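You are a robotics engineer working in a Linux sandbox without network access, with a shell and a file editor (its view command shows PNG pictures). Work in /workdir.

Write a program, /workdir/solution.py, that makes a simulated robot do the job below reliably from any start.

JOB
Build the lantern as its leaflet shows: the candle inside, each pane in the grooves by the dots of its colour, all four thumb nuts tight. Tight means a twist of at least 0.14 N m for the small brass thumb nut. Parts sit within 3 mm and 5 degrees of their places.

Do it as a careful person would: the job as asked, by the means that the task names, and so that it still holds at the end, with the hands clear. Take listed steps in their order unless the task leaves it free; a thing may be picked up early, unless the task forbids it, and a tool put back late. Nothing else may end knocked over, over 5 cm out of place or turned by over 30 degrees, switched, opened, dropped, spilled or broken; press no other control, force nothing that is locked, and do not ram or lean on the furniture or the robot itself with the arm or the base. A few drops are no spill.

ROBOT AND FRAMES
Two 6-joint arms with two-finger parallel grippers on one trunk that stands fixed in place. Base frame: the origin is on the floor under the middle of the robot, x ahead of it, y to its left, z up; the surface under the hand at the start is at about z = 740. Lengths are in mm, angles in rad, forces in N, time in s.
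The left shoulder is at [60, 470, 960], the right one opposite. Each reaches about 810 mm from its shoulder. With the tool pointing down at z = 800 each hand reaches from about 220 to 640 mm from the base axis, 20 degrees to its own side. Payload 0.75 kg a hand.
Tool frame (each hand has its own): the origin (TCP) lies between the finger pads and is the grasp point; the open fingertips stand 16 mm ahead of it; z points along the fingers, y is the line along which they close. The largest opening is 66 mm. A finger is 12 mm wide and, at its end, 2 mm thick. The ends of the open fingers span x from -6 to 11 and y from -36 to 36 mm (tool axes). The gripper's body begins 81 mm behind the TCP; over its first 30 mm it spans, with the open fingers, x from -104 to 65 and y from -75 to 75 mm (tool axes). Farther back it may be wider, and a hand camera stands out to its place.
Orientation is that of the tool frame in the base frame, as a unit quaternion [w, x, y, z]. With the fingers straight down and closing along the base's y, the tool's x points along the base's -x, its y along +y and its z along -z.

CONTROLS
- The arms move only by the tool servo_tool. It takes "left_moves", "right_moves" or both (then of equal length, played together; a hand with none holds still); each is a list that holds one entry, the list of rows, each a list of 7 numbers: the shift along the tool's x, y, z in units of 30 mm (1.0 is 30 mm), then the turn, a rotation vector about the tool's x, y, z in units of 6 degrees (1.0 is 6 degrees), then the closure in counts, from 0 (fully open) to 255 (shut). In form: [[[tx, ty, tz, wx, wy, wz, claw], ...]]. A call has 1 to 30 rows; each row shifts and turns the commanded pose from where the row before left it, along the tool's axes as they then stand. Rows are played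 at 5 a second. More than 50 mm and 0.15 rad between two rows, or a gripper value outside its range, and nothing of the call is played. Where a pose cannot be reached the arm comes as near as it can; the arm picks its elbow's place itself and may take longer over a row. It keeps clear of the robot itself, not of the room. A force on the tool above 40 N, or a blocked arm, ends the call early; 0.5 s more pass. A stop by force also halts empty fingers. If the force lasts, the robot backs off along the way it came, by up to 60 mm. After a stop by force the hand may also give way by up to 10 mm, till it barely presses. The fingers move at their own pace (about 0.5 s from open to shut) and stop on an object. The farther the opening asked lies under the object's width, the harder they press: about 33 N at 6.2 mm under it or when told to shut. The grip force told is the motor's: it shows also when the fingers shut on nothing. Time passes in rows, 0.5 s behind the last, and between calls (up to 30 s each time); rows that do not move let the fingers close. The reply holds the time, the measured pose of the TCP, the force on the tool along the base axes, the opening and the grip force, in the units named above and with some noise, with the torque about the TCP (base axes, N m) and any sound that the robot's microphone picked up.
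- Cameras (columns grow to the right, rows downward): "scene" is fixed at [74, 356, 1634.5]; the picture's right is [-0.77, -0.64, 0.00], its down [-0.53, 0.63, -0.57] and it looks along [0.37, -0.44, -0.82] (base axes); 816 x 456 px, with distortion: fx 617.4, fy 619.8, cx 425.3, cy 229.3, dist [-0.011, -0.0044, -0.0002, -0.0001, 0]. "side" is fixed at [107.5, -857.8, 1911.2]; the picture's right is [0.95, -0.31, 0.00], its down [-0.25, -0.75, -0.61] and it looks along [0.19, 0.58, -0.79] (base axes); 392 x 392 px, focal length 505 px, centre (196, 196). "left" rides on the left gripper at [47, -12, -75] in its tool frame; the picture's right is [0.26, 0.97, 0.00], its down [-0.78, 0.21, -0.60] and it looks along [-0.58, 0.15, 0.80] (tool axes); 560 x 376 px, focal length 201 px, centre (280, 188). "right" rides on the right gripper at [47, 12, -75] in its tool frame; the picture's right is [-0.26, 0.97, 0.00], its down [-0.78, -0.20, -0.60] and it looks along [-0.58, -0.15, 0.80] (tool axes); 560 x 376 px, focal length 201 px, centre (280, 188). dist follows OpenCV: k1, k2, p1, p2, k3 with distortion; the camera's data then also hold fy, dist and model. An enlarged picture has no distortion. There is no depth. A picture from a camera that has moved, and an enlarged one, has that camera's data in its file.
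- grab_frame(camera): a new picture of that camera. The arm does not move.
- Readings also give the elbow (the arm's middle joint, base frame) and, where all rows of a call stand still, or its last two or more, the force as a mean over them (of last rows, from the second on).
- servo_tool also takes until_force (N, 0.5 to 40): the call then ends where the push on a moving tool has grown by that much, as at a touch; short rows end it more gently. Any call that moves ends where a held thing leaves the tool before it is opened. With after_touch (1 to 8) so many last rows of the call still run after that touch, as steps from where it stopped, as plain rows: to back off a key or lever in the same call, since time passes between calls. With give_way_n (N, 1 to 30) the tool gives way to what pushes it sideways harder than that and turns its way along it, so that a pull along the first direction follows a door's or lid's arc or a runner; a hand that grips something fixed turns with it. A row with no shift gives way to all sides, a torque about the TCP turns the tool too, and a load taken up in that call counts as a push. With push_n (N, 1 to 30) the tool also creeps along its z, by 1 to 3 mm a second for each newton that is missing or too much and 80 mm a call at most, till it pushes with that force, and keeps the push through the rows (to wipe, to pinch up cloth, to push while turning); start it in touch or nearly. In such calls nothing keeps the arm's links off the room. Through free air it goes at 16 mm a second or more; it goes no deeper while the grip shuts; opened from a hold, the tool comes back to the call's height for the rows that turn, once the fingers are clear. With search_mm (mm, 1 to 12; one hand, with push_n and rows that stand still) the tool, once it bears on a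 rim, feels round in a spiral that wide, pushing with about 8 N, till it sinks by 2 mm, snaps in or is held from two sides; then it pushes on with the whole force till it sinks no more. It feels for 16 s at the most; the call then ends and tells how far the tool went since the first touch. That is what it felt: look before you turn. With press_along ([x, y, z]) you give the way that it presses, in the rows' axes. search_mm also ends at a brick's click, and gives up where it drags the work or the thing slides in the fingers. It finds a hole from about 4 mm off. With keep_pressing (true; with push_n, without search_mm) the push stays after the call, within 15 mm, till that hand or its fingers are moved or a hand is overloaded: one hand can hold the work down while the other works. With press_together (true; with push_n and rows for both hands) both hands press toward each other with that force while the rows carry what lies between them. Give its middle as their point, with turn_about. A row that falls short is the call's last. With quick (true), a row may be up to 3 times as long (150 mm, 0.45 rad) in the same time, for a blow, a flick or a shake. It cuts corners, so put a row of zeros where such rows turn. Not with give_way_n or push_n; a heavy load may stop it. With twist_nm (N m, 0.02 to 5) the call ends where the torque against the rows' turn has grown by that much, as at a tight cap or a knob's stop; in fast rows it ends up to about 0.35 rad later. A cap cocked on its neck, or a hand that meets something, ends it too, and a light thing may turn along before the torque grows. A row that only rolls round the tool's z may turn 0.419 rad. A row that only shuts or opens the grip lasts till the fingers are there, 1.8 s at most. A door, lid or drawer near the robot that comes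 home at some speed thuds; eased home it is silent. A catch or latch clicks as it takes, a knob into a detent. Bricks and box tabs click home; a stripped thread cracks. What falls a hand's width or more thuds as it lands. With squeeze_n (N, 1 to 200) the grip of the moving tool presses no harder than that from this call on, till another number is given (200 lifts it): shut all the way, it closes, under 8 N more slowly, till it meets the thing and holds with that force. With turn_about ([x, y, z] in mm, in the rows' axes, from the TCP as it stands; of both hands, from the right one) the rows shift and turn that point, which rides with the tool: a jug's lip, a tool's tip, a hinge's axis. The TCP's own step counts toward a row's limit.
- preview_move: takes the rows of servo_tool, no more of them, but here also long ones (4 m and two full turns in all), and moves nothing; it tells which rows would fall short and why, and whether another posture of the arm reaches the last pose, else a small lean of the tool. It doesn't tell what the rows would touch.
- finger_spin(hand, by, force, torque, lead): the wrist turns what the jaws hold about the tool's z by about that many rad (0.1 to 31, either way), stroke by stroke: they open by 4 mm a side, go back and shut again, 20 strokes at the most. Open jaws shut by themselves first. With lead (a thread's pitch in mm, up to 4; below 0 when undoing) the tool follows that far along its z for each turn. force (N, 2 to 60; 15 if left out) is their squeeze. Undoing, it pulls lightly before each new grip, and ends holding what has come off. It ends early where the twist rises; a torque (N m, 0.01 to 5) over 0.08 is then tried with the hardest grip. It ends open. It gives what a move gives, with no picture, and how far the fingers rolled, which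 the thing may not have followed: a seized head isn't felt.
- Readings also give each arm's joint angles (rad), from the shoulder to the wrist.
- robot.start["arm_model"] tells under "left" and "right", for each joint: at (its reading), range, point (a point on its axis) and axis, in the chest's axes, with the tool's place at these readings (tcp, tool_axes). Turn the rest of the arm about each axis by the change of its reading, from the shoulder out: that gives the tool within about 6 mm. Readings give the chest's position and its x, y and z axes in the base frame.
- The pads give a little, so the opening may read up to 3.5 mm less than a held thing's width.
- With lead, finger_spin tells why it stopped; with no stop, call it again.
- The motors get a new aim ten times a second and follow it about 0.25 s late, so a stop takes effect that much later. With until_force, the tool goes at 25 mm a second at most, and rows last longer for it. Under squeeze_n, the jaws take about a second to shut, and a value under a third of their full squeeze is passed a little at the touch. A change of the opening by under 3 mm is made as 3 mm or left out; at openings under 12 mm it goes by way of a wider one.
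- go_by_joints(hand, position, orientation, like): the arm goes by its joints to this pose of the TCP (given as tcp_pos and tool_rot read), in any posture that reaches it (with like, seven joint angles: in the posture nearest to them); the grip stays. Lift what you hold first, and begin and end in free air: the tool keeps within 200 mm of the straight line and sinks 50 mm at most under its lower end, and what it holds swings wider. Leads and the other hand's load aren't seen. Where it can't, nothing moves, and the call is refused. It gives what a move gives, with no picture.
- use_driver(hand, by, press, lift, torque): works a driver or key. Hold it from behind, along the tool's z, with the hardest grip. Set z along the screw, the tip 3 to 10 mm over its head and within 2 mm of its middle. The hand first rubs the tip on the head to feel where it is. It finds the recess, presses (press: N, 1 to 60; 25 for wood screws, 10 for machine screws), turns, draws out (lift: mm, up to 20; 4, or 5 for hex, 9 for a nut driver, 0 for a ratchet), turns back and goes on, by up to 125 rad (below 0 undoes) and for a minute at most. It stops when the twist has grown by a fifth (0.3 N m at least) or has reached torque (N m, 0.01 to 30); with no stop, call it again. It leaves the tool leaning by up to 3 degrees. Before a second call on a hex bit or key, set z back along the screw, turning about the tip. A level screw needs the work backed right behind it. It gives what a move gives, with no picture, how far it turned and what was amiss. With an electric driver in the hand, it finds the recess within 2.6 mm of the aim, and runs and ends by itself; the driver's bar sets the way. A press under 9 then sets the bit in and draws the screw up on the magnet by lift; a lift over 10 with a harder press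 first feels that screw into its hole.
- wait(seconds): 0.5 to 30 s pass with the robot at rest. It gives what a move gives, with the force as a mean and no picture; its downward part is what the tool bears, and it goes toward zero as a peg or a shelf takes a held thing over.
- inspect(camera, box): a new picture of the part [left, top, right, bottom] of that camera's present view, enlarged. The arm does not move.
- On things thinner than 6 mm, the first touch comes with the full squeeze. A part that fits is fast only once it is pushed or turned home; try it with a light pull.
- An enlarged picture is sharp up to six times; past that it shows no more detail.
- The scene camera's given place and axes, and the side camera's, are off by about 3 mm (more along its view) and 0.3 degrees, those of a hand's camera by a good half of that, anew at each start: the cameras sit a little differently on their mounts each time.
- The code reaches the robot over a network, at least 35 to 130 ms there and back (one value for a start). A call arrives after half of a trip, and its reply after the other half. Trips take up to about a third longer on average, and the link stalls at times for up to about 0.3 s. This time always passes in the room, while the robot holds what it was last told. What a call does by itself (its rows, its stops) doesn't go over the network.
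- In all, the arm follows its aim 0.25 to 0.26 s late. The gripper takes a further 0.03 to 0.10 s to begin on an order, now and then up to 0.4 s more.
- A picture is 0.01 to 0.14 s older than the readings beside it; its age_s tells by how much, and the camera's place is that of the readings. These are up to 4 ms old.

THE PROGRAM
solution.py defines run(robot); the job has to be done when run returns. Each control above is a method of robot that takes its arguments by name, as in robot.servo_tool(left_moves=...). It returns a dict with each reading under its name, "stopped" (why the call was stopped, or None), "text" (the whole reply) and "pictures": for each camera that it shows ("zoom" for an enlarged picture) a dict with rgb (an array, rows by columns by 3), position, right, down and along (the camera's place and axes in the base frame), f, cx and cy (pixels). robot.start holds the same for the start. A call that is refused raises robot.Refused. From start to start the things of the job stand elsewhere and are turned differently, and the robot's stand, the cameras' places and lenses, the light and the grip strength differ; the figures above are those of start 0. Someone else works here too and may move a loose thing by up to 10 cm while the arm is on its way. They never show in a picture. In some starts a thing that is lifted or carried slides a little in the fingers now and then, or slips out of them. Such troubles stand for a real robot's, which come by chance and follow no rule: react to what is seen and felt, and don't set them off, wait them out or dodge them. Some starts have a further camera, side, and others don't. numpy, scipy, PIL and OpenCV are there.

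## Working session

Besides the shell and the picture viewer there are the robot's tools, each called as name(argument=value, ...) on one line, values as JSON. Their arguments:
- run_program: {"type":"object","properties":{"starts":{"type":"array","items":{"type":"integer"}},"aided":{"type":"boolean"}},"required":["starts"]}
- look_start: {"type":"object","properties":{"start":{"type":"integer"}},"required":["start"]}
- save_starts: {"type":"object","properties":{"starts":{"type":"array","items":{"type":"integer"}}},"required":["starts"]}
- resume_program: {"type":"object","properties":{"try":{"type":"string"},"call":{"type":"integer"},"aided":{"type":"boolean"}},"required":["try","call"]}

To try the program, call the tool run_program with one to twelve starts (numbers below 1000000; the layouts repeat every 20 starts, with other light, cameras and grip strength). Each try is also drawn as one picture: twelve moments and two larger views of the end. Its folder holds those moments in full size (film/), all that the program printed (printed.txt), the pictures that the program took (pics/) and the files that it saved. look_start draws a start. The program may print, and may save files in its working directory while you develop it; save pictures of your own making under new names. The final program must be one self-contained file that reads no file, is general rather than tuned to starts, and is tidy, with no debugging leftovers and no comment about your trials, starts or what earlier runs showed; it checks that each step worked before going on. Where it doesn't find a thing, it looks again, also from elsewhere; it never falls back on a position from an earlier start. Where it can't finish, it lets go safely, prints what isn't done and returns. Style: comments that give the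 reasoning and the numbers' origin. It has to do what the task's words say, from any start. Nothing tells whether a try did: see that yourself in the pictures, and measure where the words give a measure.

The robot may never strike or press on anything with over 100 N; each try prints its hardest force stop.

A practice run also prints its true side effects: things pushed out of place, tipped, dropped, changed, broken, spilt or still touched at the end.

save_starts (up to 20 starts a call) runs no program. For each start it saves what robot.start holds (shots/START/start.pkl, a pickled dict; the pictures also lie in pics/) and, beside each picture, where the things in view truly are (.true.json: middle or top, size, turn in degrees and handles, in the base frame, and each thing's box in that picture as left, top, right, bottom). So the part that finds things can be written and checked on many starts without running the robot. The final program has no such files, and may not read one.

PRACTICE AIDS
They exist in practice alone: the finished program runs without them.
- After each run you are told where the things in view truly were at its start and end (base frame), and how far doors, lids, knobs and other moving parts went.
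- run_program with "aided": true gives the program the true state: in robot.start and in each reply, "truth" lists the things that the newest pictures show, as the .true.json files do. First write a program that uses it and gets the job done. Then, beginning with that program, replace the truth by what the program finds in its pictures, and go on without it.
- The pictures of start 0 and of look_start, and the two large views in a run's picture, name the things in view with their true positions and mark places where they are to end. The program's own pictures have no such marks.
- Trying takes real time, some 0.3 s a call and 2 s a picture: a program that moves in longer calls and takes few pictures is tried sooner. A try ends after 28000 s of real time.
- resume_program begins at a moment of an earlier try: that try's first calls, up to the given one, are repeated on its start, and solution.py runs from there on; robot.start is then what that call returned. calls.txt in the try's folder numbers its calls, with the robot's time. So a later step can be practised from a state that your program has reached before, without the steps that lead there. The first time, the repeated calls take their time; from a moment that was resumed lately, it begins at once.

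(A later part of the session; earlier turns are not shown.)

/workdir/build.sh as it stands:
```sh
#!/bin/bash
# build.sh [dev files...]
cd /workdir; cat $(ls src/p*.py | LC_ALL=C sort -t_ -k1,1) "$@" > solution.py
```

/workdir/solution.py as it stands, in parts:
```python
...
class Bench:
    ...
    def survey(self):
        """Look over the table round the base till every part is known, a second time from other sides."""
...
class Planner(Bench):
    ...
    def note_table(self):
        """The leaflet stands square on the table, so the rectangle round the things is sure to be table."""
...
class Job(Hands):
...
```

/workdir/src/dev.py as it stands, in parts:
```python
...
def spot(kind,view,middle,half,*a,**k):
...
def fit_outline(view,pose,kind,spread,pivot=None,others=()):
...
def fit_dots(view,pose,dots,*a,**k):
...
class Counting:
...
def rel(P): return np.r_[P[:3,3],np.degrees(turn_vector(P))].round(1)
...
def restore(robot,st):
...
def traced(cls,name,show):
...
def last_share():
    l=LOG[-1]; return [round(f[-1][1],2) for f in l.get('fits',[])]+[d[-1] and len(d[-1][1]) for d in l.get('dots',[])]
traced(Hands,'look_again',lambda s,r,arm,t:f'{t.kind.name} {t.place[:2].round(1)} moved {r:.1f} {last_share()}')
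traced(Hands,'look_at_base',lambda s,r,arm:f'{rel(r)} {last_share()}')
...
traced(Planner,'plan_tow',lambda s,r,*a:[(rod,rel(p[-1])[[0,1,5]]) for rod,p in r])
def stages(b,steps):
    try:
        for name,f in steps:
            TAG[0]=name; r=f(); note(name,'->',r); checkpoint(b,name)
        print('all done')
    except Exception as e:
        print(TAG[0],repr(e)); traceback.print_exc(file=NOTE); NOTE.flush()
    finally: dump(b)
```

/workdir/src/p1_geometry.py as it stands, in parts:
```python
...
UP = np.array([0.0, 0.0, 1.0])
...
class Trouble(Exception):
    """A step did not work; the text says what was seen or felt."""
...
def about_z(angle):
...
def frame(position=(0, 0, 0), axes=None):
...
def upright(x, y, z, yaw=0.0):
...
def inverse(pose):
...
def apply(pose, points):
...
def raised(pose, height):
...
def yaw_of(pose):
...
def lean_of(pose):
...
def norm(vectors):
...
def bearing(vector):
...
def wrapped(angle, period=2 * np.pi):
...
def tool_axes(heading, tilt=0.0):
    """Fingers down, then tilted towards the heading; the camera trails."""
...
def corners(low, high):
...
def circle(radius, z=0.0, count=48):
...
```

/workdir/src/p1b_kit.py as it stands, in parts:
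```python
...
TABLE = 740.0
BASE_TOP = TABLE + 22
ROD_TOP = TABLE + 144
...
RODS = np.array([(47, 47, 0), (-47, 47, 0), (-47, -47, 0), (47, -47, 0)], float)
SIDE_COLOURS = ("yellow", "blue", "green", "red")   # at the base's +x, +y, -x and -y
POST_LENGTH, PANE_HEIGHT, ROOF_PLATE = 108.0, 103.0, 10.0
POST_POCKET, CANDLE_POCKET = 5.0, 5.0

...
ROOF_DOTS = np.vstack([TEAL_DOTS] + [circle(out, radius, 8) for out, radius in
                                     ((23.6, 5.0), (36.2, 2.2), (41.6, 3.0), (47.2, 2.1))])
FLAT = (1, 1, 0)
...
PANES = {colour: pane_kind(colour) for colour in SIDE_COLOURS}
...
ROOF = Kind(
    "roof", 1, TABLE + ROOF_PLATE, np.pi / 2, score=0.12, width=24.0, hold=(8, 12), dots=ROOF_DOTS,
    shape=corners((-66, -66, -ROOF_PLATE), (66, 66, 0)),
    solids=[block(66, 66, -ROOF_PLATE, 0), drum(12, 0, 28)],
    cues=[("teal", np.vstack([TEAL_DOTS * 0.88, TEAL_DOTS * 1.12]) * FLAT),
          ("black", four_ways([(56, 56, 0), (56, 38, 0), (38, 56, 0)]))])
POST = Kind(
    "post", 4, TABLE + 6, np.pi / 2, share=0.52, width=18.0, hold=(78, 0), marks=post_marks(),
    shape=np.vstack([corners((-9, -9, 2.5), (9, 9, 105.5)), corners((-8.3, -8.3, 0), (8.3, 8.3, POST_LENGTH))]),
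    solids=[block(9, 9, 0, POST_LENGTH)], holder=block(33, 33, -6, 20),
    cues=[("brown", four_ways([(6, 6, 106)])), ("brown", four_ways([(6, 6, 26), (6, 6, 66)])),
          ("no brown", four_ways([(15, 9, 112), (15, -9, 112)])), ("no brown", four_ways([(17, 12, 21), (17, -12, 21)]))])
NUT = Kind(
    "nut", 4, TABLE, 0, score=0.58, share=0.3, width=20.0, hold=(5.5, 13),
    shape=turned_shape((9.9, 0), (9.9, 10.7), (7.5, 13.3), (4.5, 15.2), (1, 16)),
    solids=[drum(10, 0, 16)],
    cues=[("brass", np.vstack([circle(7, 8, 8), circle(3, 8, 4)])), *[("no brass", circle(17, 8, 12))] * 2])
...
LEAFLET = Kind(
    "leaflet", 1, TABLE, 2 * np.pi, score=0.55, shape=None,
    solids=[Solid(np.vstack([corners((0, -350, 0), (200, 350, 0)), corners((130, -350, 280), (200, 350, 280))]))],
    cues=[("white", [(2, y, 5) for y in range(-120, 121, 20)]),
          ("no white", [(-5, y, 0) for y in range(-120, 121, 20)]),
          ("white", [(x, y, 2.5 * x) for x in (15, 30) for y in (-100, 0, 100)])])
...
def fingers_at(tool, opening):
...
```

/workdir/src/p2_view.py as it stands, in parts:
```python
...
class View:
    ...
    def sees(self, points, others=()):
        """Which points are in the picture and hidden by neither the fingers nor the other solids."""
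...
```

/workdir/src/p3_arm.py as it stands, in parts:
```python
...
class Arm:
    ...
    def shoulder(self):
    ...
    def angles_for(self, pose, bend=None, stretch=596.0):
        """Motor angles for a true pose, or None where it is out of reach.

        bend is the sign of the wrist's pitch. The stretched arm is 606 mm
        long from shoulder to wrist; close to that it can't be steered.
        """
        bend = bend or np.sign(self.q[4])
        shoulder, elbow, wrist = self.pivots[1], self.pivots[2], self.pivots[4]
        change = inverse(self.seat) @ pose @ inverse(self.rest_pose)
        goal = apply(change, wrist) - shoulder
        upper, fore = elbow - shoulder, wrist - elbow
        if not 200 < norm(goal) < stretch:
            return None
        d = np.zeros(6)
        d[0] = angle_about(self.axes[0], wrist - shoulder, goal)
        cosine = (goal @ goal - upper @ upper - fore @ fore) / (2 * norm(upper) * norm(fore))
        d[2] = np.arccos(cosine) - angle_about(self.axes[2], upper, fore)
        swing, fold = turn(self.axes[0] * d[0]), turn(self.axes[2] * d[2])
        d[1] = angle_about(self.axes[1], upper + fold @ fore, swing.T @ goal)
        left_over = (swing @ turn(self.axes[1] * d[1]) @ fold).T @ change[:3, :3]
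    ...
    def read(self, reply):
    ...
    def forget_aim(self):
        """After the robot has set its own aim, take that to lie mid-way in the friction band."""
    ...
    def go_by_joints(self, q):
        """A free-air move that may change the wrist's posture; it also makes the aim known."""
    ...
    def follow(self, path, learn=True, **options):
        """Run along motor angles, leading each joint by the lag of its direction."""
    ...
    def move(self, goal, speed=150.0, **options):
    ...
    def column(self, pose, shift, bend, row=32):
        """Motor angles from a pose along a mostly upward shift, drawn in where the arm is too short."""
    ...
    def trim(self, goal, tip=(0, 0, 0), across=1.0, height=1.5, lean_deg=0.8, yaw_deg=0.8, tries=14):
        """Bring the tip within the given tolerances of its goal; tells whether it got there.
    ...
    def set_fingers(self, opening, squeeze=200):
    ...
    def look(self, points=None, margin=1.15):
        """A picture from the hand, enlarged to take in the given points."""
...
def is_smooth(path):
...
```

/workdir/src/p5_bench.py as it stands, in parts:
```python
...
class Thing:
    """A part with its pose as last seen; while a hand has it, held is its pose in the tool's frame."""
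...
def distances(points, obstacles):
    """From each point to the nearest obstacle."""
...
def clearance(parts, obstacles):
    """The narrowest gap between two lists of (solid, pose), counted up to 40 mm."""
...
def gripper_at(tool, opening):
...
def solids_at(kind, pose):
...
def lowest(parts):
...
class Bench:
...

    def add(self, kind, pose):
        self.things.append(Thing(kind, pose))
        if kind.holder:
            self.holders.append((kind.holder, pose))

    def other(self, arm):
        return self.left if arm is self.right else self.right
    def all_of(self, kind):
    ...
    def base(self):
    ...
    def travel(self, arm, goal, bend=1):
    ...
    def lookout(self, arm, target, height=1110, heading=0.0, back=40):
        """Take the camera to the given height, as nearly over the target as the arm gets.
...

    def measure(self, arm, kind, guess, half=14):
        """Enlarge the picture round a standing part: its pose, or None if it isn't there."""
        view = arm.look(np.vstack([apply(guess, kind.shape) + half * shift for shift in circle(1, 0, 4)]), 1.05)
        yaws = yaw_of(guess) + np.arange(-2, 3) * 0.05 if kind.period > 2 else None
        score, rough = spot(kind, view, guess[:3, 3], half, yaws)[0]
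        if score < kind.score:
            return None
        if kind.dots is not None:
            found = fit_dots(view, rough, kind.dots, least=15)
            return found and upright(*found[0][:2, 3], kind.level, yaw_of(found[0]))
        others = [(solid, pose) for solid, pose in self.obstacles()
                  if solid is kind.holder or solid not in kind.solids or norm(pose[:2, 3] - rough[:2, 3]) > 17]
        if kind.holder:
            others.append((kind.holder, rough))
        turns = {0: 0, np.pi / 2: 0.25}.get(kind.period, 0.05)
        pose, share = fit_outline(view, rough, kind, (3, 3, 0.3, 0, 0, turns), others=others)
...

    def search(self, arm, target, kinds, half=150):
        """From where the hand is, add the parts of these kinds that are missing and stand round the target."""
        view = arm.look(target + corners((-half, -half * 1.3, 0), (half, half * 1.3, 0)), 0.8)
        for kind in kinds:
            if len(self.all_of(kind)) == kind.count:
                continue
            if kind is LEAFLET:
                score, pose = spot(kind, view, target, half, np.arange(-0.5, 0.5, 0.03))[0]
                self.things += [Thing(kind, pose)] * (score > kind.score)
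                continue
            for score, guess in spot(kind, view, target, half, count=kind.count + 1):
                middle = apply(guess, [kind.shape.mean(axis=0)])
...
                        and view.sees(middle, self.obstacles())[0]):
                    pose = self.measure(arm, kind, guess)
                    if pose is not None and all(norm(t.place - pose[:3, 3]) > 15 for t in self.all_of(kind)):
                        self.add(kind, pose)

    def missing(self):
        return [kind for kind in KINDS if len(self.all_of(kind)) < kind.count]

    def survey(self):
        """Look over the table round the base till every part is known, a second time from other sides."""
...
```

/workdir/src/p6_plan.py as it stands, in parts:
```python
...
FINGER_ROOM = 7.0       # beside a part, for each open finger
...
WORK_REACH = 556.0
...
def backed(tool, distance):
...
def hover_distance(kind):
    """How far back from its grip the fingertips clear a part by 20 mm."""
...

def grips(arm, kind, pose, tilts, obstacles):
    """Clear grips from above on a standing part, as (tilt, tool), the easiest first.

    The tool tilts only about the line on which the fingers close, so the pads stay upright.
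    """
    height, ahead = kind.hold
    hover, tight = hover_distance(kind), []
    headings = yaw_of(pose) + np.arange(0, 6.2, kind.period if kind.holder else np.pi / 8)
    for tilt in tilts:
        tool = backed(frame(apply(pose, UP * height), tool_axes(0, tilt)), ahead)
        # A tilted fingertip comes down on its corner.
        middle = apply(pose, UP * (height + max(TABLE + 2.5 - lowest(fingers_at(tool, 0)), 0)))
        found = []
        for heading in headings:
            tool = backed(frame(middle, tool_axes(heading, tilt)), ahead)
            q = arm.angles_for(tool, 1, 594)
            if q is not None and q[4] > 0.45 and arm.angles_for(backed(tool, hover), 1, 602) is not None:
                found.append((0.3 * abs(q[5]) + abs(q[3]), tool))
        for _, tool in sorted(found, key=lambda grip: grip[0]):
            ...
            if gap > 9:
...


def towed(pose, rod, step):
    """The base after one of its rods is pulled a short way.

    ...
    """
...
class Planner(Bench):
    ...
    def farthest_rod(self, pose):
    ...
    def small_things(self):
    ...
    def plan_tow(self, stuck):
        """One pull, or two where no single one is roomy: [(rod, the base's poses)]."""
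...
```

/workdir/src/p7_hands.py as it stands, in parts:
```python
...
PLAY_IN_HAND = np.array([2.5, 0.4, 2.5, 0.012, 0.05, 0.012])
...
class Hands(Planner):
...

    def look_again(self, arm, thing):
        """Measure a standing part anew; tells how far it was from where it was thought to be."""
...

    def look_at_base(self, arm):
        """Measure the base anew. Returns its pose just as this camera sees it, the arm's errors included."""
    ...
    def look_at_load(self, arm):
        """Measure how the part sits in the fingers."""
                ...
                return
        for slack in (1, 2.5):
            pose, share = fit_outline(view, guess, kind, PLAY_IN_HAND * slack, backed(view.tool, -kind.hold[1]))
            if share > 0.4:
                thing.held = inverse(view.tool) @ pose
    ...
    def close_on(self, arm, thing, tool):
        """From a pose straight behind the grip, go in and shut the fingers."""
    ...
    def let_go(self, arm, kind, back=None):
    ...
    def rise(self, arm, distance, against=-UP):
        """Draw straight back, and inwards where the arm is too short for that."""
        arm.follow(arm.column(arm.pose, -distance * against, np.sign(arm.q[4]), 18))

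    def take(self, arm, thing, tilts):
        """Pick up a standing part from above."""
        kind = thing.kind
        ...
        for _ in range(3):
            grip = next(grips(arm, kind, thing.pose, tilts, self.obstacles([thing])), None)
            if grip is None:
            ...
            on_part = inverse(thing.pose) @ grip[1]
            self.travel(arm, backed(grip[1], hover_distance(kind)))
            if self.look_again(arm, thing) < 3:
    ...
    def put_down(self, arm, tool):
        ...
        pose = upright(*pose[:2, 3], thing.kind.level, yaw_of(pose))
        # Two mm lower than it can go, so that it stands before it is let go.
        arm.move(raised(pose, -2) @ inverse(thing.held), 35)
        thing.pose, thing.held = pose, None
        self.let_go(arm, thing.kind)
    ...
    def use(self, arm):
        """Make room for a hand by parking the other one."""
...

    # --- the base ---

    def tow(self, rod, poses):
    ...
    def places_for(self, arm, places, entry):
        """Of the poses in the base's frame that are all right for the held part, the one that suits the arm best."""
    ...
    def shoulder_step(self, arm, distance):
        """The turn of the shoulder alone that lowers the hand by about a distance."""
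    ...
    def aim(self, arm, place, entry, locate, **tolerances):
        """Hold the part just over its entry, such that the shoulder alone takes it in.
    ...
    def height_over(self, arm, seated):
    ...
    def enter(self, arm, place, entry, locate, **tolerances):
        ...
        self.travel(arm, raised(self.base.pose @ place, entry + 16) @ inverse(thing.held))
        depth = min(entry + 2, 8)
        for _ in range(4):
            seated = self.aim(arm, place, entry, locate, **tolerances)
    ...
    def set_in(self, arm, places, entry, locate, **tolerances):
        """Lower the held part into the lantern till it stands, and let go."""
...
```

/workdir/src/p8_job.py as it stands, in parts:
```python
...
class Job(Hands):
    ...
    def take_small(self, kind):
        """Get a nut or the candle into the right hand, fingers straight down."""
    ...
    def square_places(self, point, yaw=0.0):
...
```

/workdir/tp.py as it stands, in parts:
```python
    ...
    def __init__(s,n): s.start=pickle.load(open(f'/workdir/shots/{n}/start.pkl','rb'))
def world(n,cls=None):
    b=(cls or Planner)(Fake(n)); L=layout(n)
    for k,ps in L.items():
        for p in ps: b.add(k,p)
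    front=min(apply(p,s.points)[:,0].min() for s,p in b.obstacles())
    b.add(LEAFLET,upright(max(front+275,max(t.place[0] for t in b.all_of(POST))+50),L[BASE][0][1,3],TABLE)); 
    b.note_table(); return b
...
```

View /workdir/v/a.png

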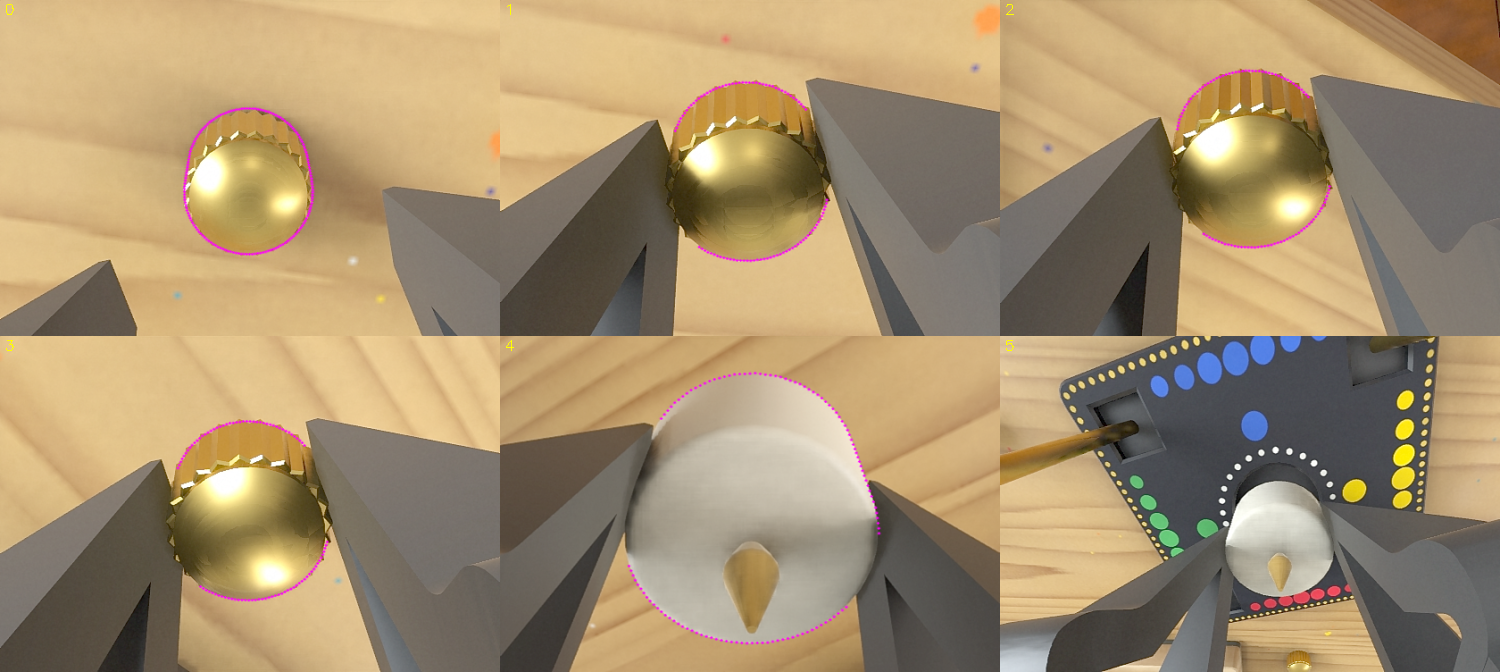

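```bash
cd /workdir && python3 - <<'E'
p='src/p1b_kit.py'; s=open(p).read()
s=s.replace("share=0.52","share=0.6").replace("POST_POCKET, CANDLE_POCKET = 5.0, 5.0","POST_POCKET, CANDLE_POCKET = 5.0, 2.8")
open(p,'w').write(s)

p='src/p5_bench.py'; s=open(p).read()
a=s.index("    def measure(self"); b=s.index("    def search(self")
s=s[:a]+'''    def measure(self, arm, kind, guess, half=14):
        """Enlarge the picture round a standing part: its pose, or None if it isn't there.

        The colour cues find it roughly, unless the camera looks from as low as the part itself.
        """
        view = arm.look(np.vstack([apply(guess, kind.shape) + half * shift for shift in circle(1, 0, 4)]), 1.05)
        rough = guess
        if view.camera[2, 3] > apply(guess, kind.shape)[:, 2].max() + 30:
            yaws = yaw_of(guess) + np.arange(-2, 3) * 0.05 if kind.period > 2 else None
            score, rough = spot(kind, view, guess[:3, 3], half, yaws)[0]
            if score < kind.score:
                return None
        if kind.dots is not None:
            found = fit_dots(view, rough, kind.dots, least=15)
            return found and upright(*found[0][:2, 3], kind.level, yaw_of(found[0]))
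        others = [(solid, pose) for solid, pose in self.obstacles()
                  if solid not in kind.solids or norm(pose[:2, 3] - rough[:2, 3]) > 25]
        if kind.holder:
            others.append((kind.holder, rough))
        # A post's cues tell little of its turn, and its place only within about 10 mm.
        turns, spread = ((0, 0.52, -0.52), (6, 6, 0.3, 0, 0, 0.18)) if kind is POST else \\
            ((0,), (3, 3, 0.3, 0, 0, 0.05 * bool(kind.period)))
        pose, share = max((fit_outline(view, rough @ upright(0, 0, 0, yaw), kind, spread, others=others)
                           for yaw in turns), key=lambda fit: fit[1])
        return upright(*pose[:2, 3], kind.level, yaw_of(pose)) if share > kind.share else None

    def look_again(self, arm, thing):
        """Measure a standing part anew; tells how far it was from where it was thought to be."""
        before = thing.pose
        pose = self.measure(arm, thing.kind, before)
        if pose is None:
            self.things.remove(thing)
            raise Trouble(f"the {thing.kind.name} isn't at {thing.place[:2].round()} any more")
        turned = wrapped(yaw_of(pose) - yaw_of(before), thing.kind.period or 1e-9)
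        thing.pose = upright(*pose[:3, 3], yaw_of(before) + turned)
        return norm(thing.place - before[:3, 3])

    def confirm(self, arm, thing):
        """Look at a new find from closer by. Patterns on the floor shift with the viewpoint and drop out."""
        for heading in (0.0, -arm.sign * 0.7):
            self.lookout(arm, thing.place + UP * 30, 1035, heading, back=50)
            pose = self.measure(arm, thing.kind, thing.pose)
            if pose is not None and norm(pose[:3, 3] - thing.place) < 9:
                thing.pose = pose
                self.holders += [(thing.kind.holder, pose)] * bool(thing.kind.holder)
                return
        self.things.remove(thing)

'''+s[b:]
s=s.replace('''    def add(self, kind, pose):
        self.things.append(Thing(kind, pose))
        if kind.holder:
            self.holders.append((kind.holder, pose))

''','')
s=s.replace('''        view = arm.look(target + corners((-half, -half * 1.3, 0), (half, half * 1.3, 0)), 0.8)
''','''        view = arm.look(target + corners((-half, -half * 1.3, 0), (half, half * 1.3, 0)), 0.8)
        known = len(self.things)
''')
s=s.replace('''                if (score > kind.score and len(self.all_of(kind)) < kind.count
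                        and view.sees(middle, self.obstacles())[0]):
''','''                if (score > kind.score and len(self.all_of(kind)) < kind.count
                        and self.is_new(kind, guess) and view.sees(middle, self.obstacles())[0]):
''')
s=s.replace('''                    if pose is not None and all(norm(t.place - pose[:3, 3]) > 15 for t in self.all_of(kind)):
                        self.add(kind, pose)
''','''                    if pose is not None and self.is_new(kind, pose):
                        self.things.append(Thing(kind, pose))
        for thing in sorted(self.things[known:], key=lambda thing: thing.place[1]):
            if thing.kind is not LEAFLET:
                self.confirm(arm, thing)

    def is_new(self, kind, pose):
        return all(norm((thing.place - pose[:3, 3])[:2]) > max(kind.width, 15) for thing in self.all_of(kind))
''')
open(p,'w').write(s)

p='src/p6_plan.py'; s=open(p).read()
a=s.index("def grips(arm"); b=s.index("def towed(")
s=s[:a]+'''def grips(arm, kind, pose, tilts, obstacles, at=None, bend=1):
    """Clear grips on a standing part, as (tilt, tool), the easiest first.

    The tool tilts only about the line on which the fingers close, so the pads stay upright.
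    at is another point to grip: how far off the middle, the way the fingers point, and how high.
    """
    lead, height = at or (0, kind.hold[0])
    hover, tight = hover_distance(kind), []
    headings = yaw_of(pose) + np.arange(0, 6.2, kind.period if kind.holder else np.pi / 8)
    for tilt in tilts:
        grip = backed(frame((lead * np.sign(tilt), 0, height), tool_axes(0, tilt)), kind.hold[1])
        # A tilted fingertip comes down on its corner.
        grip = raised(grip, max(TABLE + 2.2 - pose[2, 3] - lowest(fingers_at(grip, 0)), 0))
        found = []
        for heading in headings:
            tool = upright(*pose[:3, 3], heading) @ grip
            q = arm.angles_for(tool, bend, 594)
            if q is not None and bend * q[4] > 0.4 and is_smooth([q, arm.angles_for(backed(tool, hover), bend, 602)]):
                found.append((0.3 * abs(q[5]) + abs(q[3]), tool))
        for _, tool in sorted(found, key=lambda option: option[0]):
            gap = clearance([part for back in (0, hover / 2, hover)
                             for part in gripper_at(backed(tool, back), kind.width + 2 * FINGER_ROOM)], obstacles)
            if gap > 9:
                yield tilt, tool
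            elif gap > 3.5:
                tight.append((gap, tilt, tool))
    for _, tilt, tool in sorted(tight, key=lambda option: -option[0]):
        yield tilt, tool


'''+s[b:]
s=s.rstrip()+'''

    def plan_hand_over(self, pane):
        """Where the left hand holds a pane up for the right one: (the left tool, the right tool in the pane's frame).

        It is over the table, as low as is clear, and well inside the reach of both.
        """
        options, hover = [], hover_distance(pane.kind)
        for x, y, z, yaw in itertools.product(range(260, 460, 30), range(-140, 140, 40), (800, 850, 905),
                                              np.arange(0, 6.2, np.pi / 8)):
            pose = upright(x, y, z, yaw)
            giver = pose @ inverse(pane.held)
            q = self.left.angles_for(giver, -1, 575)
            if (q is None or q[4] > -0.5 or distances(pose[:3, 3] * FLAT + UP * (TABLE - 50), self.table) > -45
                    or not is_smooth([q, self.left.angles_for(backed(giver, hover), -1)])):
                continue
            for heading in (0, np.pi):
                grip = frame(UP * pane.kind.hold[0], tool_axes(heading))
                high = self.right.angles_for(raised(pose @ grip, hover), 1, 585)
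                if high is not None and abs(high[5]) < 2.7:
                    options.append((z + 40 * abs(q[3]) + 10 * abs(high[5]), giver, pose, grip))
        obstacles = self.obstacles()
        for _, giver, pose, grip in sorted(options, key=lambda option: option[0]):
            left, right = gripper_at(giver, 17), gripper_at(pose @ grip, 17)
            both = left + right + gripper_at(backed(giver, hover), 17) + solids_at(pane.kind, pose)
            if clearance(left, right) > 8 and lowest(both) > TABLE + 20 and clearance(both, obstacles) > 22:
                return giver, grip
        raise Trouble("there is no room to hand a pane over")


'''
open(p,'w').write(s)

p='src/p7_hands.py'; s=open(p).read()
a=s.index("    def look_again("); b=s.index("    def look_at_base(")
s=s[:a]+s[b:]
s=s.replace('''        for slack in (1, 2.5):
            pose, share = fit_outline(view, guess, kind, PLAY_IN_HAND * slack, backed(view.tool, -kind.hold[1]))
''','''        # The outline of a squat, round part says too little of its lean.
        play = PLAY_IN_HAND * ([1, 1, 1, 1, 1, 1] if kind.period else [1, 1, 1, 0.02, 0.02, 0])
        for slack in (1, 2.5):
            pose, share = fit_outline(view, guess, kind, play * slack, backed(view.tool, -kind.hold[1]))
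''')
s=s.replace('''        arm.follow(arm.column(arm.pose, -distance * against, np.sign(arm.q[4]), 18))
''','''        path = arm.column(arm.pose, -distance * against, np.sign(arm.q[4]), 18)
        arm.follow(path and path + path[-1:])
''')
s=s.replace('''    def take(self, arm, thing, tilts):
        """Pick up a standing part from above."""''','''    def take(self, arm, thing, tilts, at=None, bend=1):
        """Pick up a standing part."""''')
s=s.replace("tilts, self.obstacles([thing])), None)","tilts, self.obstacles([thing]), at, bend), None)")
s=s.replace("self.travel(arm, backed(grip[1], hover_distance(kind)))","self.travel(arm, backed(grip[1], hover_distance(kind)), bend)")
s=s.replace('''        # Two mm lower than it can go, so that it stands before it is let go.
        arm.move(raised(pose, -2) @ inverse(thing.held), 35)
''','''        # Sent lower than it can go, the part shows that the table bears it.
        arm.move(raised(pose, -6) @ inverse(thing.held), 30, learn=False)
        if self.height_over(arm, pose) < -3:
            raise Trouble(f"nothing bears the {thing.kind.name} at {pose[:2, 3].round()}")
''')
s=s.replace('''    # --- the base ---
''','''    def hand_over(self, pane):
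        """The right hand takes a pane by its top edge from the left one, which holds it by a side."""
        left, right, kind = self.left, self.right, pane.kind
        giver, grip = self.plan_hand_over(pane)
        self.travel(left, giver, -1)
        left.trim(giver, across=5, height=5, lean_deg=1.0, yaw_deg=3, tries=5)
        self.look_at_load(left)
        right.set_fingers(kind.width + 2 * FINGER_ROOM)
        self.travel(right, raised(left.pose @ pane.held @ grip, hover_distance(kind)))
        pane.pose = left.pose @ pane.held
        view = right.look(apply(pane.pose, kind.shape), 1.3)
        pane.pose, share = fit_outline(view, pane.pose, kind, (2, 2, 1, 0.008, 0.008, 0.015),
                                       pane.pose @ grip, gripper_at(left.pose, left.width))
        if share < 0.4:
            raise Trouble(f"the right hand doesn't see the {kind.name} held out to it")
        self.close_on(right, pane, pane.pose @ grip)
        self.let_go(left, kind)
        self.look_at_load(right)

    # --- the base ---
''')
s=s.replace('''        depth = min(entry + 2, 8)
''','''        depth = min(entry + 3, 8)
''')
open(p,'w').write(s)

p='src/p8_job.py'; s=open(p).read()
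s=s.rstrip()+'''

    def set_pane(self, colour):
        kind = PANES[colour]
        pane = self.all_of(kind)[0]
        # By the edge nearest the robot, with the fingers almost level and the wrist bent up.
        by_side = ((1.36, 1.2), (-33, 66), -1)
        if any(grips(self.left, kind, pane.pose, by_side[0], self.obstacles([pane]), *by_side[1:])):
            self.use(self.left)
            self.take(self.left, pane, *by_side)
            self.hand_over(pane)
        else:
            self.use(self.right)
            self.take(self.right, pane, (0, 0.3, 0.5, 0.65), (20, kind.hold[0]))
        self.use(self.right)
        side = upright(0, 0, 0, SIDE_COLOURS.index(colour) * np.pi / 2)
        places = [side @ upright(47, 0, -PANE_SLOT, yaw) for yaw in (np.pi / 2, -np.pi / 2)]
        return self.set_in(self.right, places, POST_LENGTH - POST_POCKET + PANE_SLOT - 2, self.look_at_base,
                           across=0.8, lean_deg=0.8, yaw_deg=0.8)

    def set_roof(self):
        arm, roof = self.right, self.all_of(ROOF)[0]
        self.use(arm)
        self.lookout(arm, self.base.place, 1060)
        self.look_at_base(arm)
        self.take(arm, roof, (0,))
        top = POST_LENGTH - POST_POCKET + ROOF_PLATE
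        return self.set_in(arm, self.square_places((0, 0, top)), ROD_TOP - 2 - BASE_TOP - top + ROOF_PLATE,
                           lambda arm: self.base.pose, across=0.7, lean_deg=0.7, yaw_deg=0.6)

    def look_at_roof(self, arm):
        """The base's pose from the dots of the roof on its rods."""
        roof = self.all_of(ROOF)[0]
        on_base = inverse(self.base.pose) @ roof.pose
        view = arm.look(apply(roof.pose, RODS * 1.1), 1.1)
        found = fit_dots(view, roof.pose, ROOF_DOTS, least=10)
        if not found:
            raise Trouble("the roof's dots don't show")
        return found[0] @ inverse(on_base)

    def set_nut(self):
        arm = self.right
        free = [rod for rod in RODS
                if all(norm((p.place - apply(self.base.pose, rod))[:2]) > 9 for p in self.all_of(NUT) if p.fitted)]
        rod = free[0]
        nut = self.take_small(NUT)
        top = POST_LENGTH - POST_POCKET + ROOF_PLATE
        places = [upright(*rod[:2], top, bearing(rod) + yaw) for yaw in (1.2, -1.2)]
        entry = ROD_TOP - 2 - BASE_TOP - top
        place = self.places_for(arm, places, entry)
        self.travel(arm, raised(self.base.pose @ place, entry + 16) @ inverse(nut.held))
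        seated = self.aim(arm, place, entry, self.look_at_roof, across=0.7, lean_deg=0.8, yaw_deg=9)
        step = self.shoulder_step(arm, self.height_over(arm, seated) - entry + 5)
        arm.follow([arm.q + step * share for share in (0.1, 0.4, 0.7, 1, 1)], learn=False)
        self.height_over(arm, seated)
        self.look_at_load(arm)
        for _ in range(4):
            reply = arm.read(self.robot.finger_spin(hand="right", by=31, force=20, torque=0.22, lead=0.8))
            self.height_over(arm, seated)
            arm.look(apply(seated, NUT.shape), 2)
            if "twist" in reply["text"]:
                break
        arm.forget_aim()
        nut.pose, nut.held, nut.fitted = self.base.pose @ place, None, True
        arm.go_by_joints(arm.angles_for(raised(arm.pose, 50), 1, 603))
        arm.thing = None


'''
open(p,'w').write(s)
p='src/p1b_kit.py'; s=open(p).read()
s=s.replace("POST_POCKET, CANDLE_POCKET = 5.0, 2.8","POST_POCKET, CANDLE_POCKET, PANE_SLOT = 5.0, 2.8, 0.0")
open(p,'w').write(s)
p='src/dev.py'; s=open(p).read()
s=s.replace("traced(Hands,'look_again'","traced(Bench,'look_again'").replace("round(f[-1][1],2) for f","round(float(f[-1][1]),2) for f")
s=s.replace("def stages(","traced(Planner,'plan_hand_over',lambda s,r,p:f'{rel(r[0]@p.held)} {rel(r[1])}')\ndef stages(")
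open(p,'w').write(s)
p='tp.py'; s=open(p).read()
s=s.replace("        for p in ps: b.add(k,p)","        for p in ps: add(b,k,p)").replace("b.add(LEAFLET,","add(b,LEAFLET,").replace("def world(","def add(b,k,p):\n    b.things.append(Thing(k,p)); b.holders+=[(k.holder,p)]*bool(k.holder)\ndef world(")
open(p,'w').write(s)
E
cat > t7.py <<'E'
from tp import *
for n in range(20):
    b=world(n); s=f'{n} '; t0=time.time()
    for t in b.small_things(): b.things.remove(t)
    if b.farthest_rod(b.base.pose)>WORK_REACH: b.base.pose=b.plan_tow([])[-1][1][-1]
    for c in ('green','blue','yellow','red'):
        p=b.all_of(PANES[c])[0]
        g=next(grips(b.left,p.kind,p.pose,(1.36,1.2),b.obstacles([p]),(-33,66),-1),None)
        if g:
            q=b.left.angles_for(g[1],-1); s+=f'L{g[0]} {q[3]:.1f},{q[4]:.1f}; '; p.held=inverse(g[1])@p.pose
            if c=='green':
                gv,gr=b.plan_hand_over(p); P=gv@p.held; s+=f'HO {P[:3,3].round()} {np.degrees(yaw_of(P)):.0f} {b.left.angles_for(gv,-1)[3:].round(1)} '
        else:
            g=next(grips(b.right,p.kind,p.pose,(0,.3,.5,.65),b.obstacles([p]),(20,93)),None); s+=f'R{g and g[0]}; '
        b.things.remove(p)
    print(s,f'{time.time()-t0:.0f}s',flush=True)
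E
python3 t7.py
```

```text
0 L1.36 1.1,-1.2; HO [320.  20. 800.] -67 [-0.3 -1.   0.1] L1.36 1.2,-1.2; L1.36 0.8,-1.3; L1.36 0.9,-1.2;  1s
1 L1.36 1.0,-1.1; HO [350. -20. 850.] -67 [-0.3 -0.8  0.2] L1.36 1.1,-1.1; L1.36 0.7,-1.2; L1.36 0.9,-1.2;  1s
2 L1.36 1.0,-1.3; HO [320.  20. 800.] -67 [-0.3 -1.   0.1] L1.36 1.1,-1.2; L1.36 0.7,-1.4; L1.36 0.9,-1.3;  1s
3 L1.36 1.0,-1.4; HO [320.  20. 800.] -45 [ 0.5 -1.  -0.2] L1.36 1.1,-1.3; RNone; RNone;  1s
4 L1.36 1.5,-1.3; HO [ 410. -100.  905.] -23 [ 1.4 -0.9 -1.1] L1.36 1.5,-1.3; L1.36 1.3,-1.3; L1.36 1.4,-1.3;  1s
5 L1.36 1.5,-1.2; HO [380. -20. 800.] -45 [ 0.4 -0.9 -0.2] L1.36 1.5,-1.2; L1.36 1.3,-1.2; L1.36 1.4,-1.2;  1s
6 L1.36 0.5,-1.3; HO [320. -20. 800.] -67 [-0.2 -1.   0.1] L1.36 0.7,-1.2; L1.36 0.1,-1.4; L1.36 0.3,-1.4;  1s
7 L1.36 1.0,-1.1; HO [380. -20. 800.] -45 [ 0.4 -0.9 -0.2] L1.36 1.1,-1.1; L1.36 0.7,-1.2; L1.36 0.9,-1.2;  1sTraceback (most recent call last):
  File "/workdir/t7.py", line 12, in <module>
    gv,gr=b.plan_hand_over(p); P=gv@p.held; s+=f'HO {P[:3,3].round()} {np.degrees(yaw_of(P)):.0f} {b.left.angles_for(gv,-1)[3:].round(1)} '
          ~~~~~~~~~~~~~~~~^^^
  File "<string>", line 1373, in plan_hand_over
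ld.Trouble: there is no room to hand a pane over
```

```bash
cd /workdir && python3 - <<'E'
p='src/p6_plan.py'; s=open(p).read()
a=s.index("    def plan_hand_over(")
s=s[:a]+'''    def plan_hand_over(self, pane):
        """Where the left hand holds a pane out to the right one: (the left tool, the right tool in the pane's frame).

        It is over the table, as low and as upright as is clear, and well inside the reach of both.
        """
        options, hover = [], hover_distance(pane.kind)
        # The camera's end of the right gripper is the shorter, so that one faces the left gripper.
        facing = np.sign(inverse(pane.held)[0, 2])
        grip = frame((8 * facing, 0, pane.kind.hold[0]), tool_axes((1 - facing) * np.pi / 2))
        for x, y, z in itertools.product(range(280, 480, 30), range(-100, 130, 40), (890, 940, 1000)):
            if distances(np.array([x, y, TABLE - 50]), self.table) > -45:
                continue
            outward = bearing((x, y) - self.right.shoulder[:2])
            for tilt, spin in itertools.product((0, 0.25, 0.5), np.arange(-2.6, 2.7, 0.37)):
                taker = frame((x, y, z), tool_axes(outward, tilt) @ about_z(spin))
                giver = taker @ inverse(grip) @ inverse(pane.held)
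                q = self.left.angles_for(giver, -1, 575)
                if (q is not None and q[4] < -0.5 and is_smooth([q, self.left.angles_for(backed(giver, hover), -1)])
                        and is_smooth([self.right.angles_for(backed(taker, back), 1, 585) for back in (0, hover)])):
                    options.append((z + 100 * tilt + 30 * abs(q[3]), giver, taker))
        obstacles = self.obstacles()
        for _, giver, taker in sorted(options, key=lambda option: option[0]):
            parts = [part for tool in (giver, backed(giver, hover), taker) for part in gripper_at(tool, 17)]
            parts += solids_at(pane.kind, giver @ pane.held)
            if lowest(parts) > TABLE + 25 and clearance(parts, obstacles) > 22:
                return giver, grip
        raise Trouble("there is no room to hand a pane over")


'''
open(p,'w').write(s)
p='src/p3_arm.py'; s=open(p).read()
s=s.replace("        if not 200 < norm(goal) < stretch:","        if norm(goal) > stretch or norm(goal[:2]) < 135:")
s=s.replace("long from shoulder to wrist; close to that it can't be steered.","long from shoulder to wrist; close to that it can't be steered. Within\n        135 mm of the waist's axis the wrist would meet the arm's own foot.")
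open(p,'w').write(s)
p='src/p7_hands.py'; s=open(p).read()
s=s.replace("        left.trim(giver, across=5, height=5, lean_deg=1.0, yaw_deg=3, tries=5)\n","")
s=s.replace("self.travel(right, raised(left.pose @ pane.held @ grip, hover_distance(kind)))","self.travel(right, backed(left.pose @ pane.held @ grip, hover_distance(kind)))")
open(p,'w').write(s)
E
cat > t7.py <<'E'
from tp import *
for t,lead,h in itertools.product((1.36,1.2,1.05,.9),(-33,-25),(66,50,42)):
    L=frame((lead,0,h),tool_axes(0,t)); print(t,lead,h,[round(float(clearance(gripper_at(L,17),gripper_at(frame((x,0,93),tool_axes(0)),17)))) for x in (0,8,16)],round(lowest(gripper_at(L,17))),end=' | ')
E
python3 t7.py
```

```text
1.36 -33 66 [9, 15, 21] 16 | 1.36 -33 50 [21, 24, 30] 0 | 1.36 -33 42 [25, 29, 32] -8 | 1.36 -25 66 [5, 9, 15] 16 | 1.36 -25 50 [17, 21, 24] 0 | 1.36 -25 42 [22, 25, 29] -8 | 1.2 -33 66 [11, 18, 24] 30 | 1.2 -33 50 [13, 21, 29] 14 | 1.2 -33 42 [13, 21, 28] 6 | 1.2 -25 66 [7, 11, 18] 30 | 1.2 -25 50 [7, 13, 21] 14 | 1.2 -25 42 [5, 13, 21] 6 | 1.05 -33 66 [6, 11, 16] 44 | 1.05 -33 50 [0, 5, 10] 28 | 1.05 -33 42 [-4, 3, 8] 20 | 1.05 -25 66 [1, 6, 11] 44 | 1.05 -25 50 [-7, 0, 5] 28 | 1.05 -25 42 [-11, -4, 3] 20 | 0.9 -33 66 [-4, 2, 7] 49 | 0.9 -33 50 [-14, -8, -2] 33 | 0.9 -33 42 [-19, -13, -7] 25 | 0.9 -25 66 [-11, -4, 2] 49 | 0.9 -25 50 [-21, -14, -8] 33 | 0.9 -25 42 [-21, -19, -13] 25 | 
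```

```bash
cd /workdir && sed -i 's/by_side = ((1.36, 1.2), (-33, 66), -1)/by_side = ((1.2, 1.36, 1.05), (-33, 66), -1)/' src/p8_job.py && cat > t7.py <<'E'
from tp import *
for n in map(int,sys.argv[1:]):
    b=world(n); s=f'{n} '; t0=time.time()
    for t in b.small_things(): b.things.remove(t)
    if b.farthest_rod(b.base.pose)>WORK_REACH: b.base.pose=b.plan_tow([])[-1][1][-1]
    for c in ('green','blue','yellow','red'):
        p=b.all_of(PANES[c])[0]
        g=next(grips(b.left,p.kind,p.pose,(1.2,1.36,1.05),b.obstacles([p]),(-33,66),-1),None)
        if g:
            s+=f'L{g[0]} '; p.held=inverse(g[1])@p.pose
            if c=='green':
                gv,gr=b.plan_hand_over(p); P=gv@p.held; s+=f'HO {P[:3,3].round()} {np.degrees(yaw_of(P)):.0f} {lean_of(P):.1f} '
        else:
            g=next(grips(b.right,p.kind,p.pose,(0,.3,.5,.65),b.obstacles([p]),(20,93)),None); s+=f'R{g and g[0]} '
        b.things.remove(p)
    print(s,f'{time.time()-t0:.0f}s',flush=True)
E
python3 t7.py 0 1 2 3 4 5 6 7 8 9 > o1.txt 2>&1 & python3 t7.py 10 11 12 13 14 15 16 17 18 19 > o2.txt 2>&1; wait; cat o1.txt o2.txt
```

```text
0 L1.2 HO [306.  27. 797.] -64 0.0 L1.2 L1.2 L1.2  2s
1 L1.2 HO [348.  47. 801.] -66 0.3 L1.2 L1.2 L1.2  2s
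2 L1.2 HO [306.  27. 797.] -64 0.0 L1.2 L1.2 L1.2  2s
3 L1.2 HO [348.  47. 801.] -66 0.3 L1.2 RNone L1.2  2s
4 L1.2 HO [439.  45. 800.] -52 0.3 L1.2 L1.2 L1.2  1s
5 L1.2 HO [439.  45. 800.] -52 0.3 L1.2 L1.2 L1.2  2s
6 L1.2 HO [306.  27. 797.] -64 0.0 L1.2 L1.2 L1.2  2s
7 L1.2 HO [439.  45. 800.] -52 0.3 L1.2 L1.2 L1.2  1s
8 L1.2 HO [439.  45. 800.] -52 0.3 L1.2 L1.2 L1.2  1s
9 L1.2 HO [335. -14. 797.] -47 0.0 L1.2 L1.2 L1.2  2s
10 L1.2 HO [348.  47. 801.] -66 0.3 L1.2 L1.2 L1.2  2s
11 L1.2 HO [306.  27. 797.] -64 0.0 L1.2 L1.2 L1.2  2s
12 L1.2 HO [333. -16. 797.] -26 0.0 L1.2 L1.2 L1.2  2s
13 L1.2 HO [367. -12. 797.] -71 0.0 L1.2 L1.2 L1.2  4s
14 L1.2 HO [439.  45. 800.] -52 0.3 L1.2 L1.2 L1.2  4s
15 L1.2 HO [284. 128. 801.] -57 0.3 L1.2 L1.2 L1.2  2s
16 L1.2 HO [426. -53. 797.] -57 0.0 R0.65 L1.2 L1.2  1s
17 L1.2 HO [439.  45. 800.] -52 0.3 L1.2 L1.2 L1.2  2s
18 L1.2 HO [316.  88. 801.] -61 0.3 L1.2 L1.2 L1.2  3s
19 L1.2 HO [439.  45. 800.] -52 0.3 L1.2 L1.2 L1.2  2s
```

```bash
cd /workdir && sed -i 's/norm(goal\[:2\]) < 135/norm(goal[:2]) < 120/; s/135 mm of the waist/120 mm of the waist/' src/p3_arm.py && cat > src/e6.py <<'E'
def all_steps(b):
    return [('cal',b.calibrate),('survey',lambda:(b.survey(),b.note_table())),('tow',b.draw_base_near),('candle',b.set_candle),*[(f'post{k}',b.set_post) for k in range(4)],
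      *[(c,lambda c=c:b.set_pane(c)) for c in('green','blue','yellow','red')],('roof',b.set_roof),*[(f'nut{k}',b.set_nut) for k in range(4)]]
def run(robot):
    if 'STATE' in globals():
        b=restore(robot,pickle.loads(base64.b64decode(STATE))); steps=all_steps(b); steps=steps[[n for n,_ in steps].index(AFTER)+1:]
        for a in b.arms:
            if a.side+'_tcp_pos' in robot.start: a.read(robot.start)
    else: b=Job(Counting(robot)); steps=all_steps(b)
    stages(b,steps[:globals().get('COUNT',99)])
E
cat > res.sh <<'E'
#!/bin/bash
# res.sh RUN CHECKPOINT [COUNT] : builds solution.py that resumes after the checkpoint; prints the call number
cd /workdir; python3 - "$@" <<'P'
import sys,base64,pickle
raw=open(f'runs/{sys.argv[1]}/ck_{sys.argv[2]}.pkl','rb').read()
open('src/state.py','w').write(f"import base64\nSTATE={base64.b64encode(raw)!r}\nAFTER={sys.argv[2]!r}\nCOUNT={sys.argv[3] if len(sys.argv)>3 else 99}\n"); print('call',pickle.loads(raw)['call'])
P
./build.sh src/dev.py src/state.py ${DEV:-src/e6.py}
E
chmod +x res.sh; ./build.sh src/dev.py src/e6.py
```

```text
(no output)
```

run_program(starts=[20,23,31])

```text
start 20: the program ran to its end; ended at 490 s after 292 calls; force stops 0; side effects: lantern green is still touched; picture: runs/012_start20/film.png
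truly, at the start (base frame, mm): weighted lantern base middle [422.0, -77.0, 812.0], turned 125.0 degrees; grooved post middle [495.0, -287.0, 800.0], turned -90.0 degrees; grooved post middle [495.0, -339.0, 800.0], turned -90.0 degrees; grooved post middle [495.0, -391.0, 800.0], turned -90.0 degrees; grooved post middle [495.0, -443.0, 800.0], turned -90.0 degrees; red pane middle [471.0, 216.0, 798.0], turned -3.0 degrees; yellow pane middle [473.0, 266.0, 798.0], turned -3.0 degrees; blue pane middle [465.0, 116.0, 798.0], turned -3.0 degrees; green pane middle [468.0, 166.0, 798.0], turned -3.0 degrees; battery candle middle [365.0, 73.0, 761.0], turned 22.0 degrees; lantern roof middle [350.0, -434.0, 759.0], turned -38.0 degrees; small brass thumb nut middle [306.0, -205.0, 748.0], turned -163.0 degrees; small brass thumb nut middle [336.0, -309.0, 748.0], turned -97.0 degrees; small brass thumb nut middle [360.0, -208.0, 748.0], turned 38.0 degrees; small brass thumb nut middle [432.0, -313.0, 748.0], turned 133.0 degrees; pane holder middle [469.0, 191.0, 753.0], turned -93.0 degrees
truly, at the end (base frame, mm): weighted lantern base middle [371.0, -81.0, 812.0], turned 140.0 degrees; grooved post middle [377.0, -147.0, 812.0], turned -41.0 degrees; grooved post middle [305.0, -85.0, 812.0], turned -130.0 degrees; grooved post middle [438.0, -75.0, 812.0], turned -131.0 degrees; grooved post middle [366.0, -14.0, 812.0], turned -130.0 degrees; red pane middle [471.0, 216.0, 798.0], turned -3.0 degrees; yellow pane middle [473.0, 266.0, 798.0], turned -3.0 degrees; blue pane middle [465.0, 116.0, 798.0], turned -3.0 degrees; green pane middle [322.0, 79.0, 846.0], turned -61.0 degrees; battery candle middle [371.0, -80.0, 779.0], turned -131.0 degrees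; lantern roof middle [350.0, -434.0, 759.0], turned -38.0 degrees; small brass thumb nut middle [306.0, -205.0, 748.0], turned -163.0 degrees; small brass thumb nut middle [336.0, -309.0, 748.0], turned -97.0 degrees; small brass thumb nut middle [360.0, -208.0, 748.0], turned 38.0 degrees; small brass thumb nut middle [432.0, -313.0, 748.0], turned 133.0 degrees; pane holder middle [469.0, 191.0, 753.0], turned -93.0 degrees
green Trouble('the left hand has no free way to [ 470.  290. 1030.]')

start 23: the program ran to its end; ended at 251 s after 144 calls; force stops 1, the hardest at 40 N; side effects: none; picture: runs/012_start23/film.png
truly, at the start (base frame, mm): weighted lantern base middle [451.0, 57.0, 812.0], turned -87.0 degrees; grooved post middle [495.0, -187.0, 800.0], turned -90.0 degrees; grooved post middle [495.0, -239.0, 800.0], turned -90.0 degrees; grooved post middle [495.0, -291.0, 800.0], turned -90.0 degrees; grooved post middle [495.0, -343.0, 800.0], turned -90.0 degrees; red pane middle [388.0, 306.0, 798.0], turned -5.0 degrees; yellow pane middle [393.0, 356.0, 798.0], turned -5.0 degrees; blue pane middle [379.0, 207.0, 798.0], turned -5.0 degrees; green pane middle [384.0, 256.0, 798.0], turned -5.0 degrees; battery candle middle [332.0, 139.0, 761.0], turned -103.0 degrees; lantern roof middle [361.0, -348.0, 759.0], turned -64.0 degrees; small brass thumb nut middle [320.0, -35.0, 748.0], turned -38.0 degrees; small brass thumb nut middle [375.0, -220.0, 748.0], turned 83.0 degrees; small brass thumb nut middle [508.0, -124.0, 748.0], turned -59.0 degrees; small brass thumb nut middle [387.0, -80.0, 748.0], turned 14.0 degrees; pane holder middle [386.0, 281.0, 753.0], turned -95.0 degrees
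truly, at the end (base frame, mm): weighted lantern base middle [451.0, 57.0, 812.0], turned -87.0 degrees; grooved post middle [495.0, -187.0, 800.0], turned -90.0 degrees; grooved post middle [495.0, -239.0, 800.0], turned -90.0 degrees; grooved post middle [495.0, -291.0, 800.0], turned -90.0 degrees; grooved post middle [495.0, -343.0, 800.0], turned -90.0 degrees; red pane middle [388.0, 306.0, 798.0], turned -5.0 degrees; yellow pane middle [393.0, 356.0, 798.0], turned -5.0 degrees; blue pane middle [379.0, 207.0, 798.0], turned -5.0 degrees; green pane middle [384.0, 256.0, 798.0], turned -5.0 degrees; battery candle middle [332.0, 139.0, 761.0], turned -103.0 degrees; lantern roof middle [361.0, -348.0, 759.0], turned -64.0 degrees; small brass thumb nut middle [295.0, -239.0, 748.0], turned -61.0 degrees; small brass thumb nut middle [375.0, -220.0, 748.0], turned 83.0 degrees; small brass thumb nut middle [508.0, -124.0, 748.0], turned -59.0 degrees; small brass thumb nut middle [295.0, -416.0, 748.0], turned -9.0 degrees; post holder middle [495.0, -265.0, 753.0], turned -90.0 degrees
tow Trouble('the right arm was stopped: stopped in row 1 (right hand): the force on the tool passed its limit at 40 N (the readings are from after the stop); the commanded pose is now the measured one')

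start 31: the program ran to its end; ended at 449 s after 277 calls; force stops 0; side effects: lantern green is still touched; picture: runs/012_start31/film.png
truly, at the start (base frame, mm): weighted lantern base middle [444.0, -164.0, 812.0], turned 170.0 degrees; grooved post middle [485.0, -372.0, 800.0], turned -87.0 degrees; grooved post middle [488.0, -424.0, 800.0], turned -87.0 degrees; grooved post middle [491.0, -476.0, 800.0], turned -87.0 degrees; grooved post middle [494.0, -528.0, 800.0], turned -87.0 degrees; red pane middle [435.0, 121.0, 798.0], turned 16.0 degrees; yellow pane middle [422.0, 169.0, 798.0], turned 16.0 degrees; blue pane middle [462.0, 25.0, 798.0], turned 16.0 degrees; green pane middle [448.0, 73.0, 798.0], turned 16.0 degrees; battery candle middle [314.0, -27.0, 761.0], turned 140.0 degrees; lantern roof middle [332.0, -504.0, 759.0], turned -85.0 degrees; small brass thumb nut middle [316.0, -188.0, 748.0], turned -57.0 degrees; small brass thumb nut middle [297.0, -398.0, 748.0], turned 132.0 degrees; small brass thumb nut middle [372.0, -271.0, 748.0], turned -33.0 degrees; small brass thumb nut middle [484.0, -287.0, 748.0], turned 120.0 degrees; pane holder middle [442.0, 97.0, 753.0], turned -74.0 degrees
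truly, at the end (base frame, mm): weighted lantern base middle [429.0, -164.0, 812.0], turned 160.0 degrees; grooved post middle [457.0, -224.0, 812.0], turned -21.0 degrees; grooved post middle [489.0, -136.0, 812.0], turned -110.0 degrees; grooved post middle [401.0, -103.0, 812.0], turned -110.0 degrees; grooved post middle [369.0, -192.0, 812.0], turned -19.0 degrees; red pane middle [435.0, 121.0, 798.0], turned 16.0 degrees; yellow pane middle [422.0, 169.0, 798.0], turned 16.0 degrees; blue pane middle [462.0, 25.0, 798.0], turned 16.0 degrees; green pane middle [312.0, 24.0, 850.0], turned -64.0 degrees; battery candle middle [429.0, -164.0, 779.0], turned 151.0 degrees; lantern roof middle [332.0, -504.0, 759.0], turned -85.0 degrees; small brass thumb nut middle [316.0, -188.0, 748.0], turned -57.0 degrees; small brass thumb nut middle [297.0, -398.0, 748.0], turned 132.0 degrees; small brass thumb nut middle [372.0, -271.0, 748.0], turned -33.0 degrees; small brass thumb nut middle [484.0, -287.0, 748.0], turned 120.0 degrees; pane holder middle [442.0, 97.0, 753.0], turned -74.0 degrees
green Trouble('the left hand has no free way to [ 470.  290. 1030.]')
```

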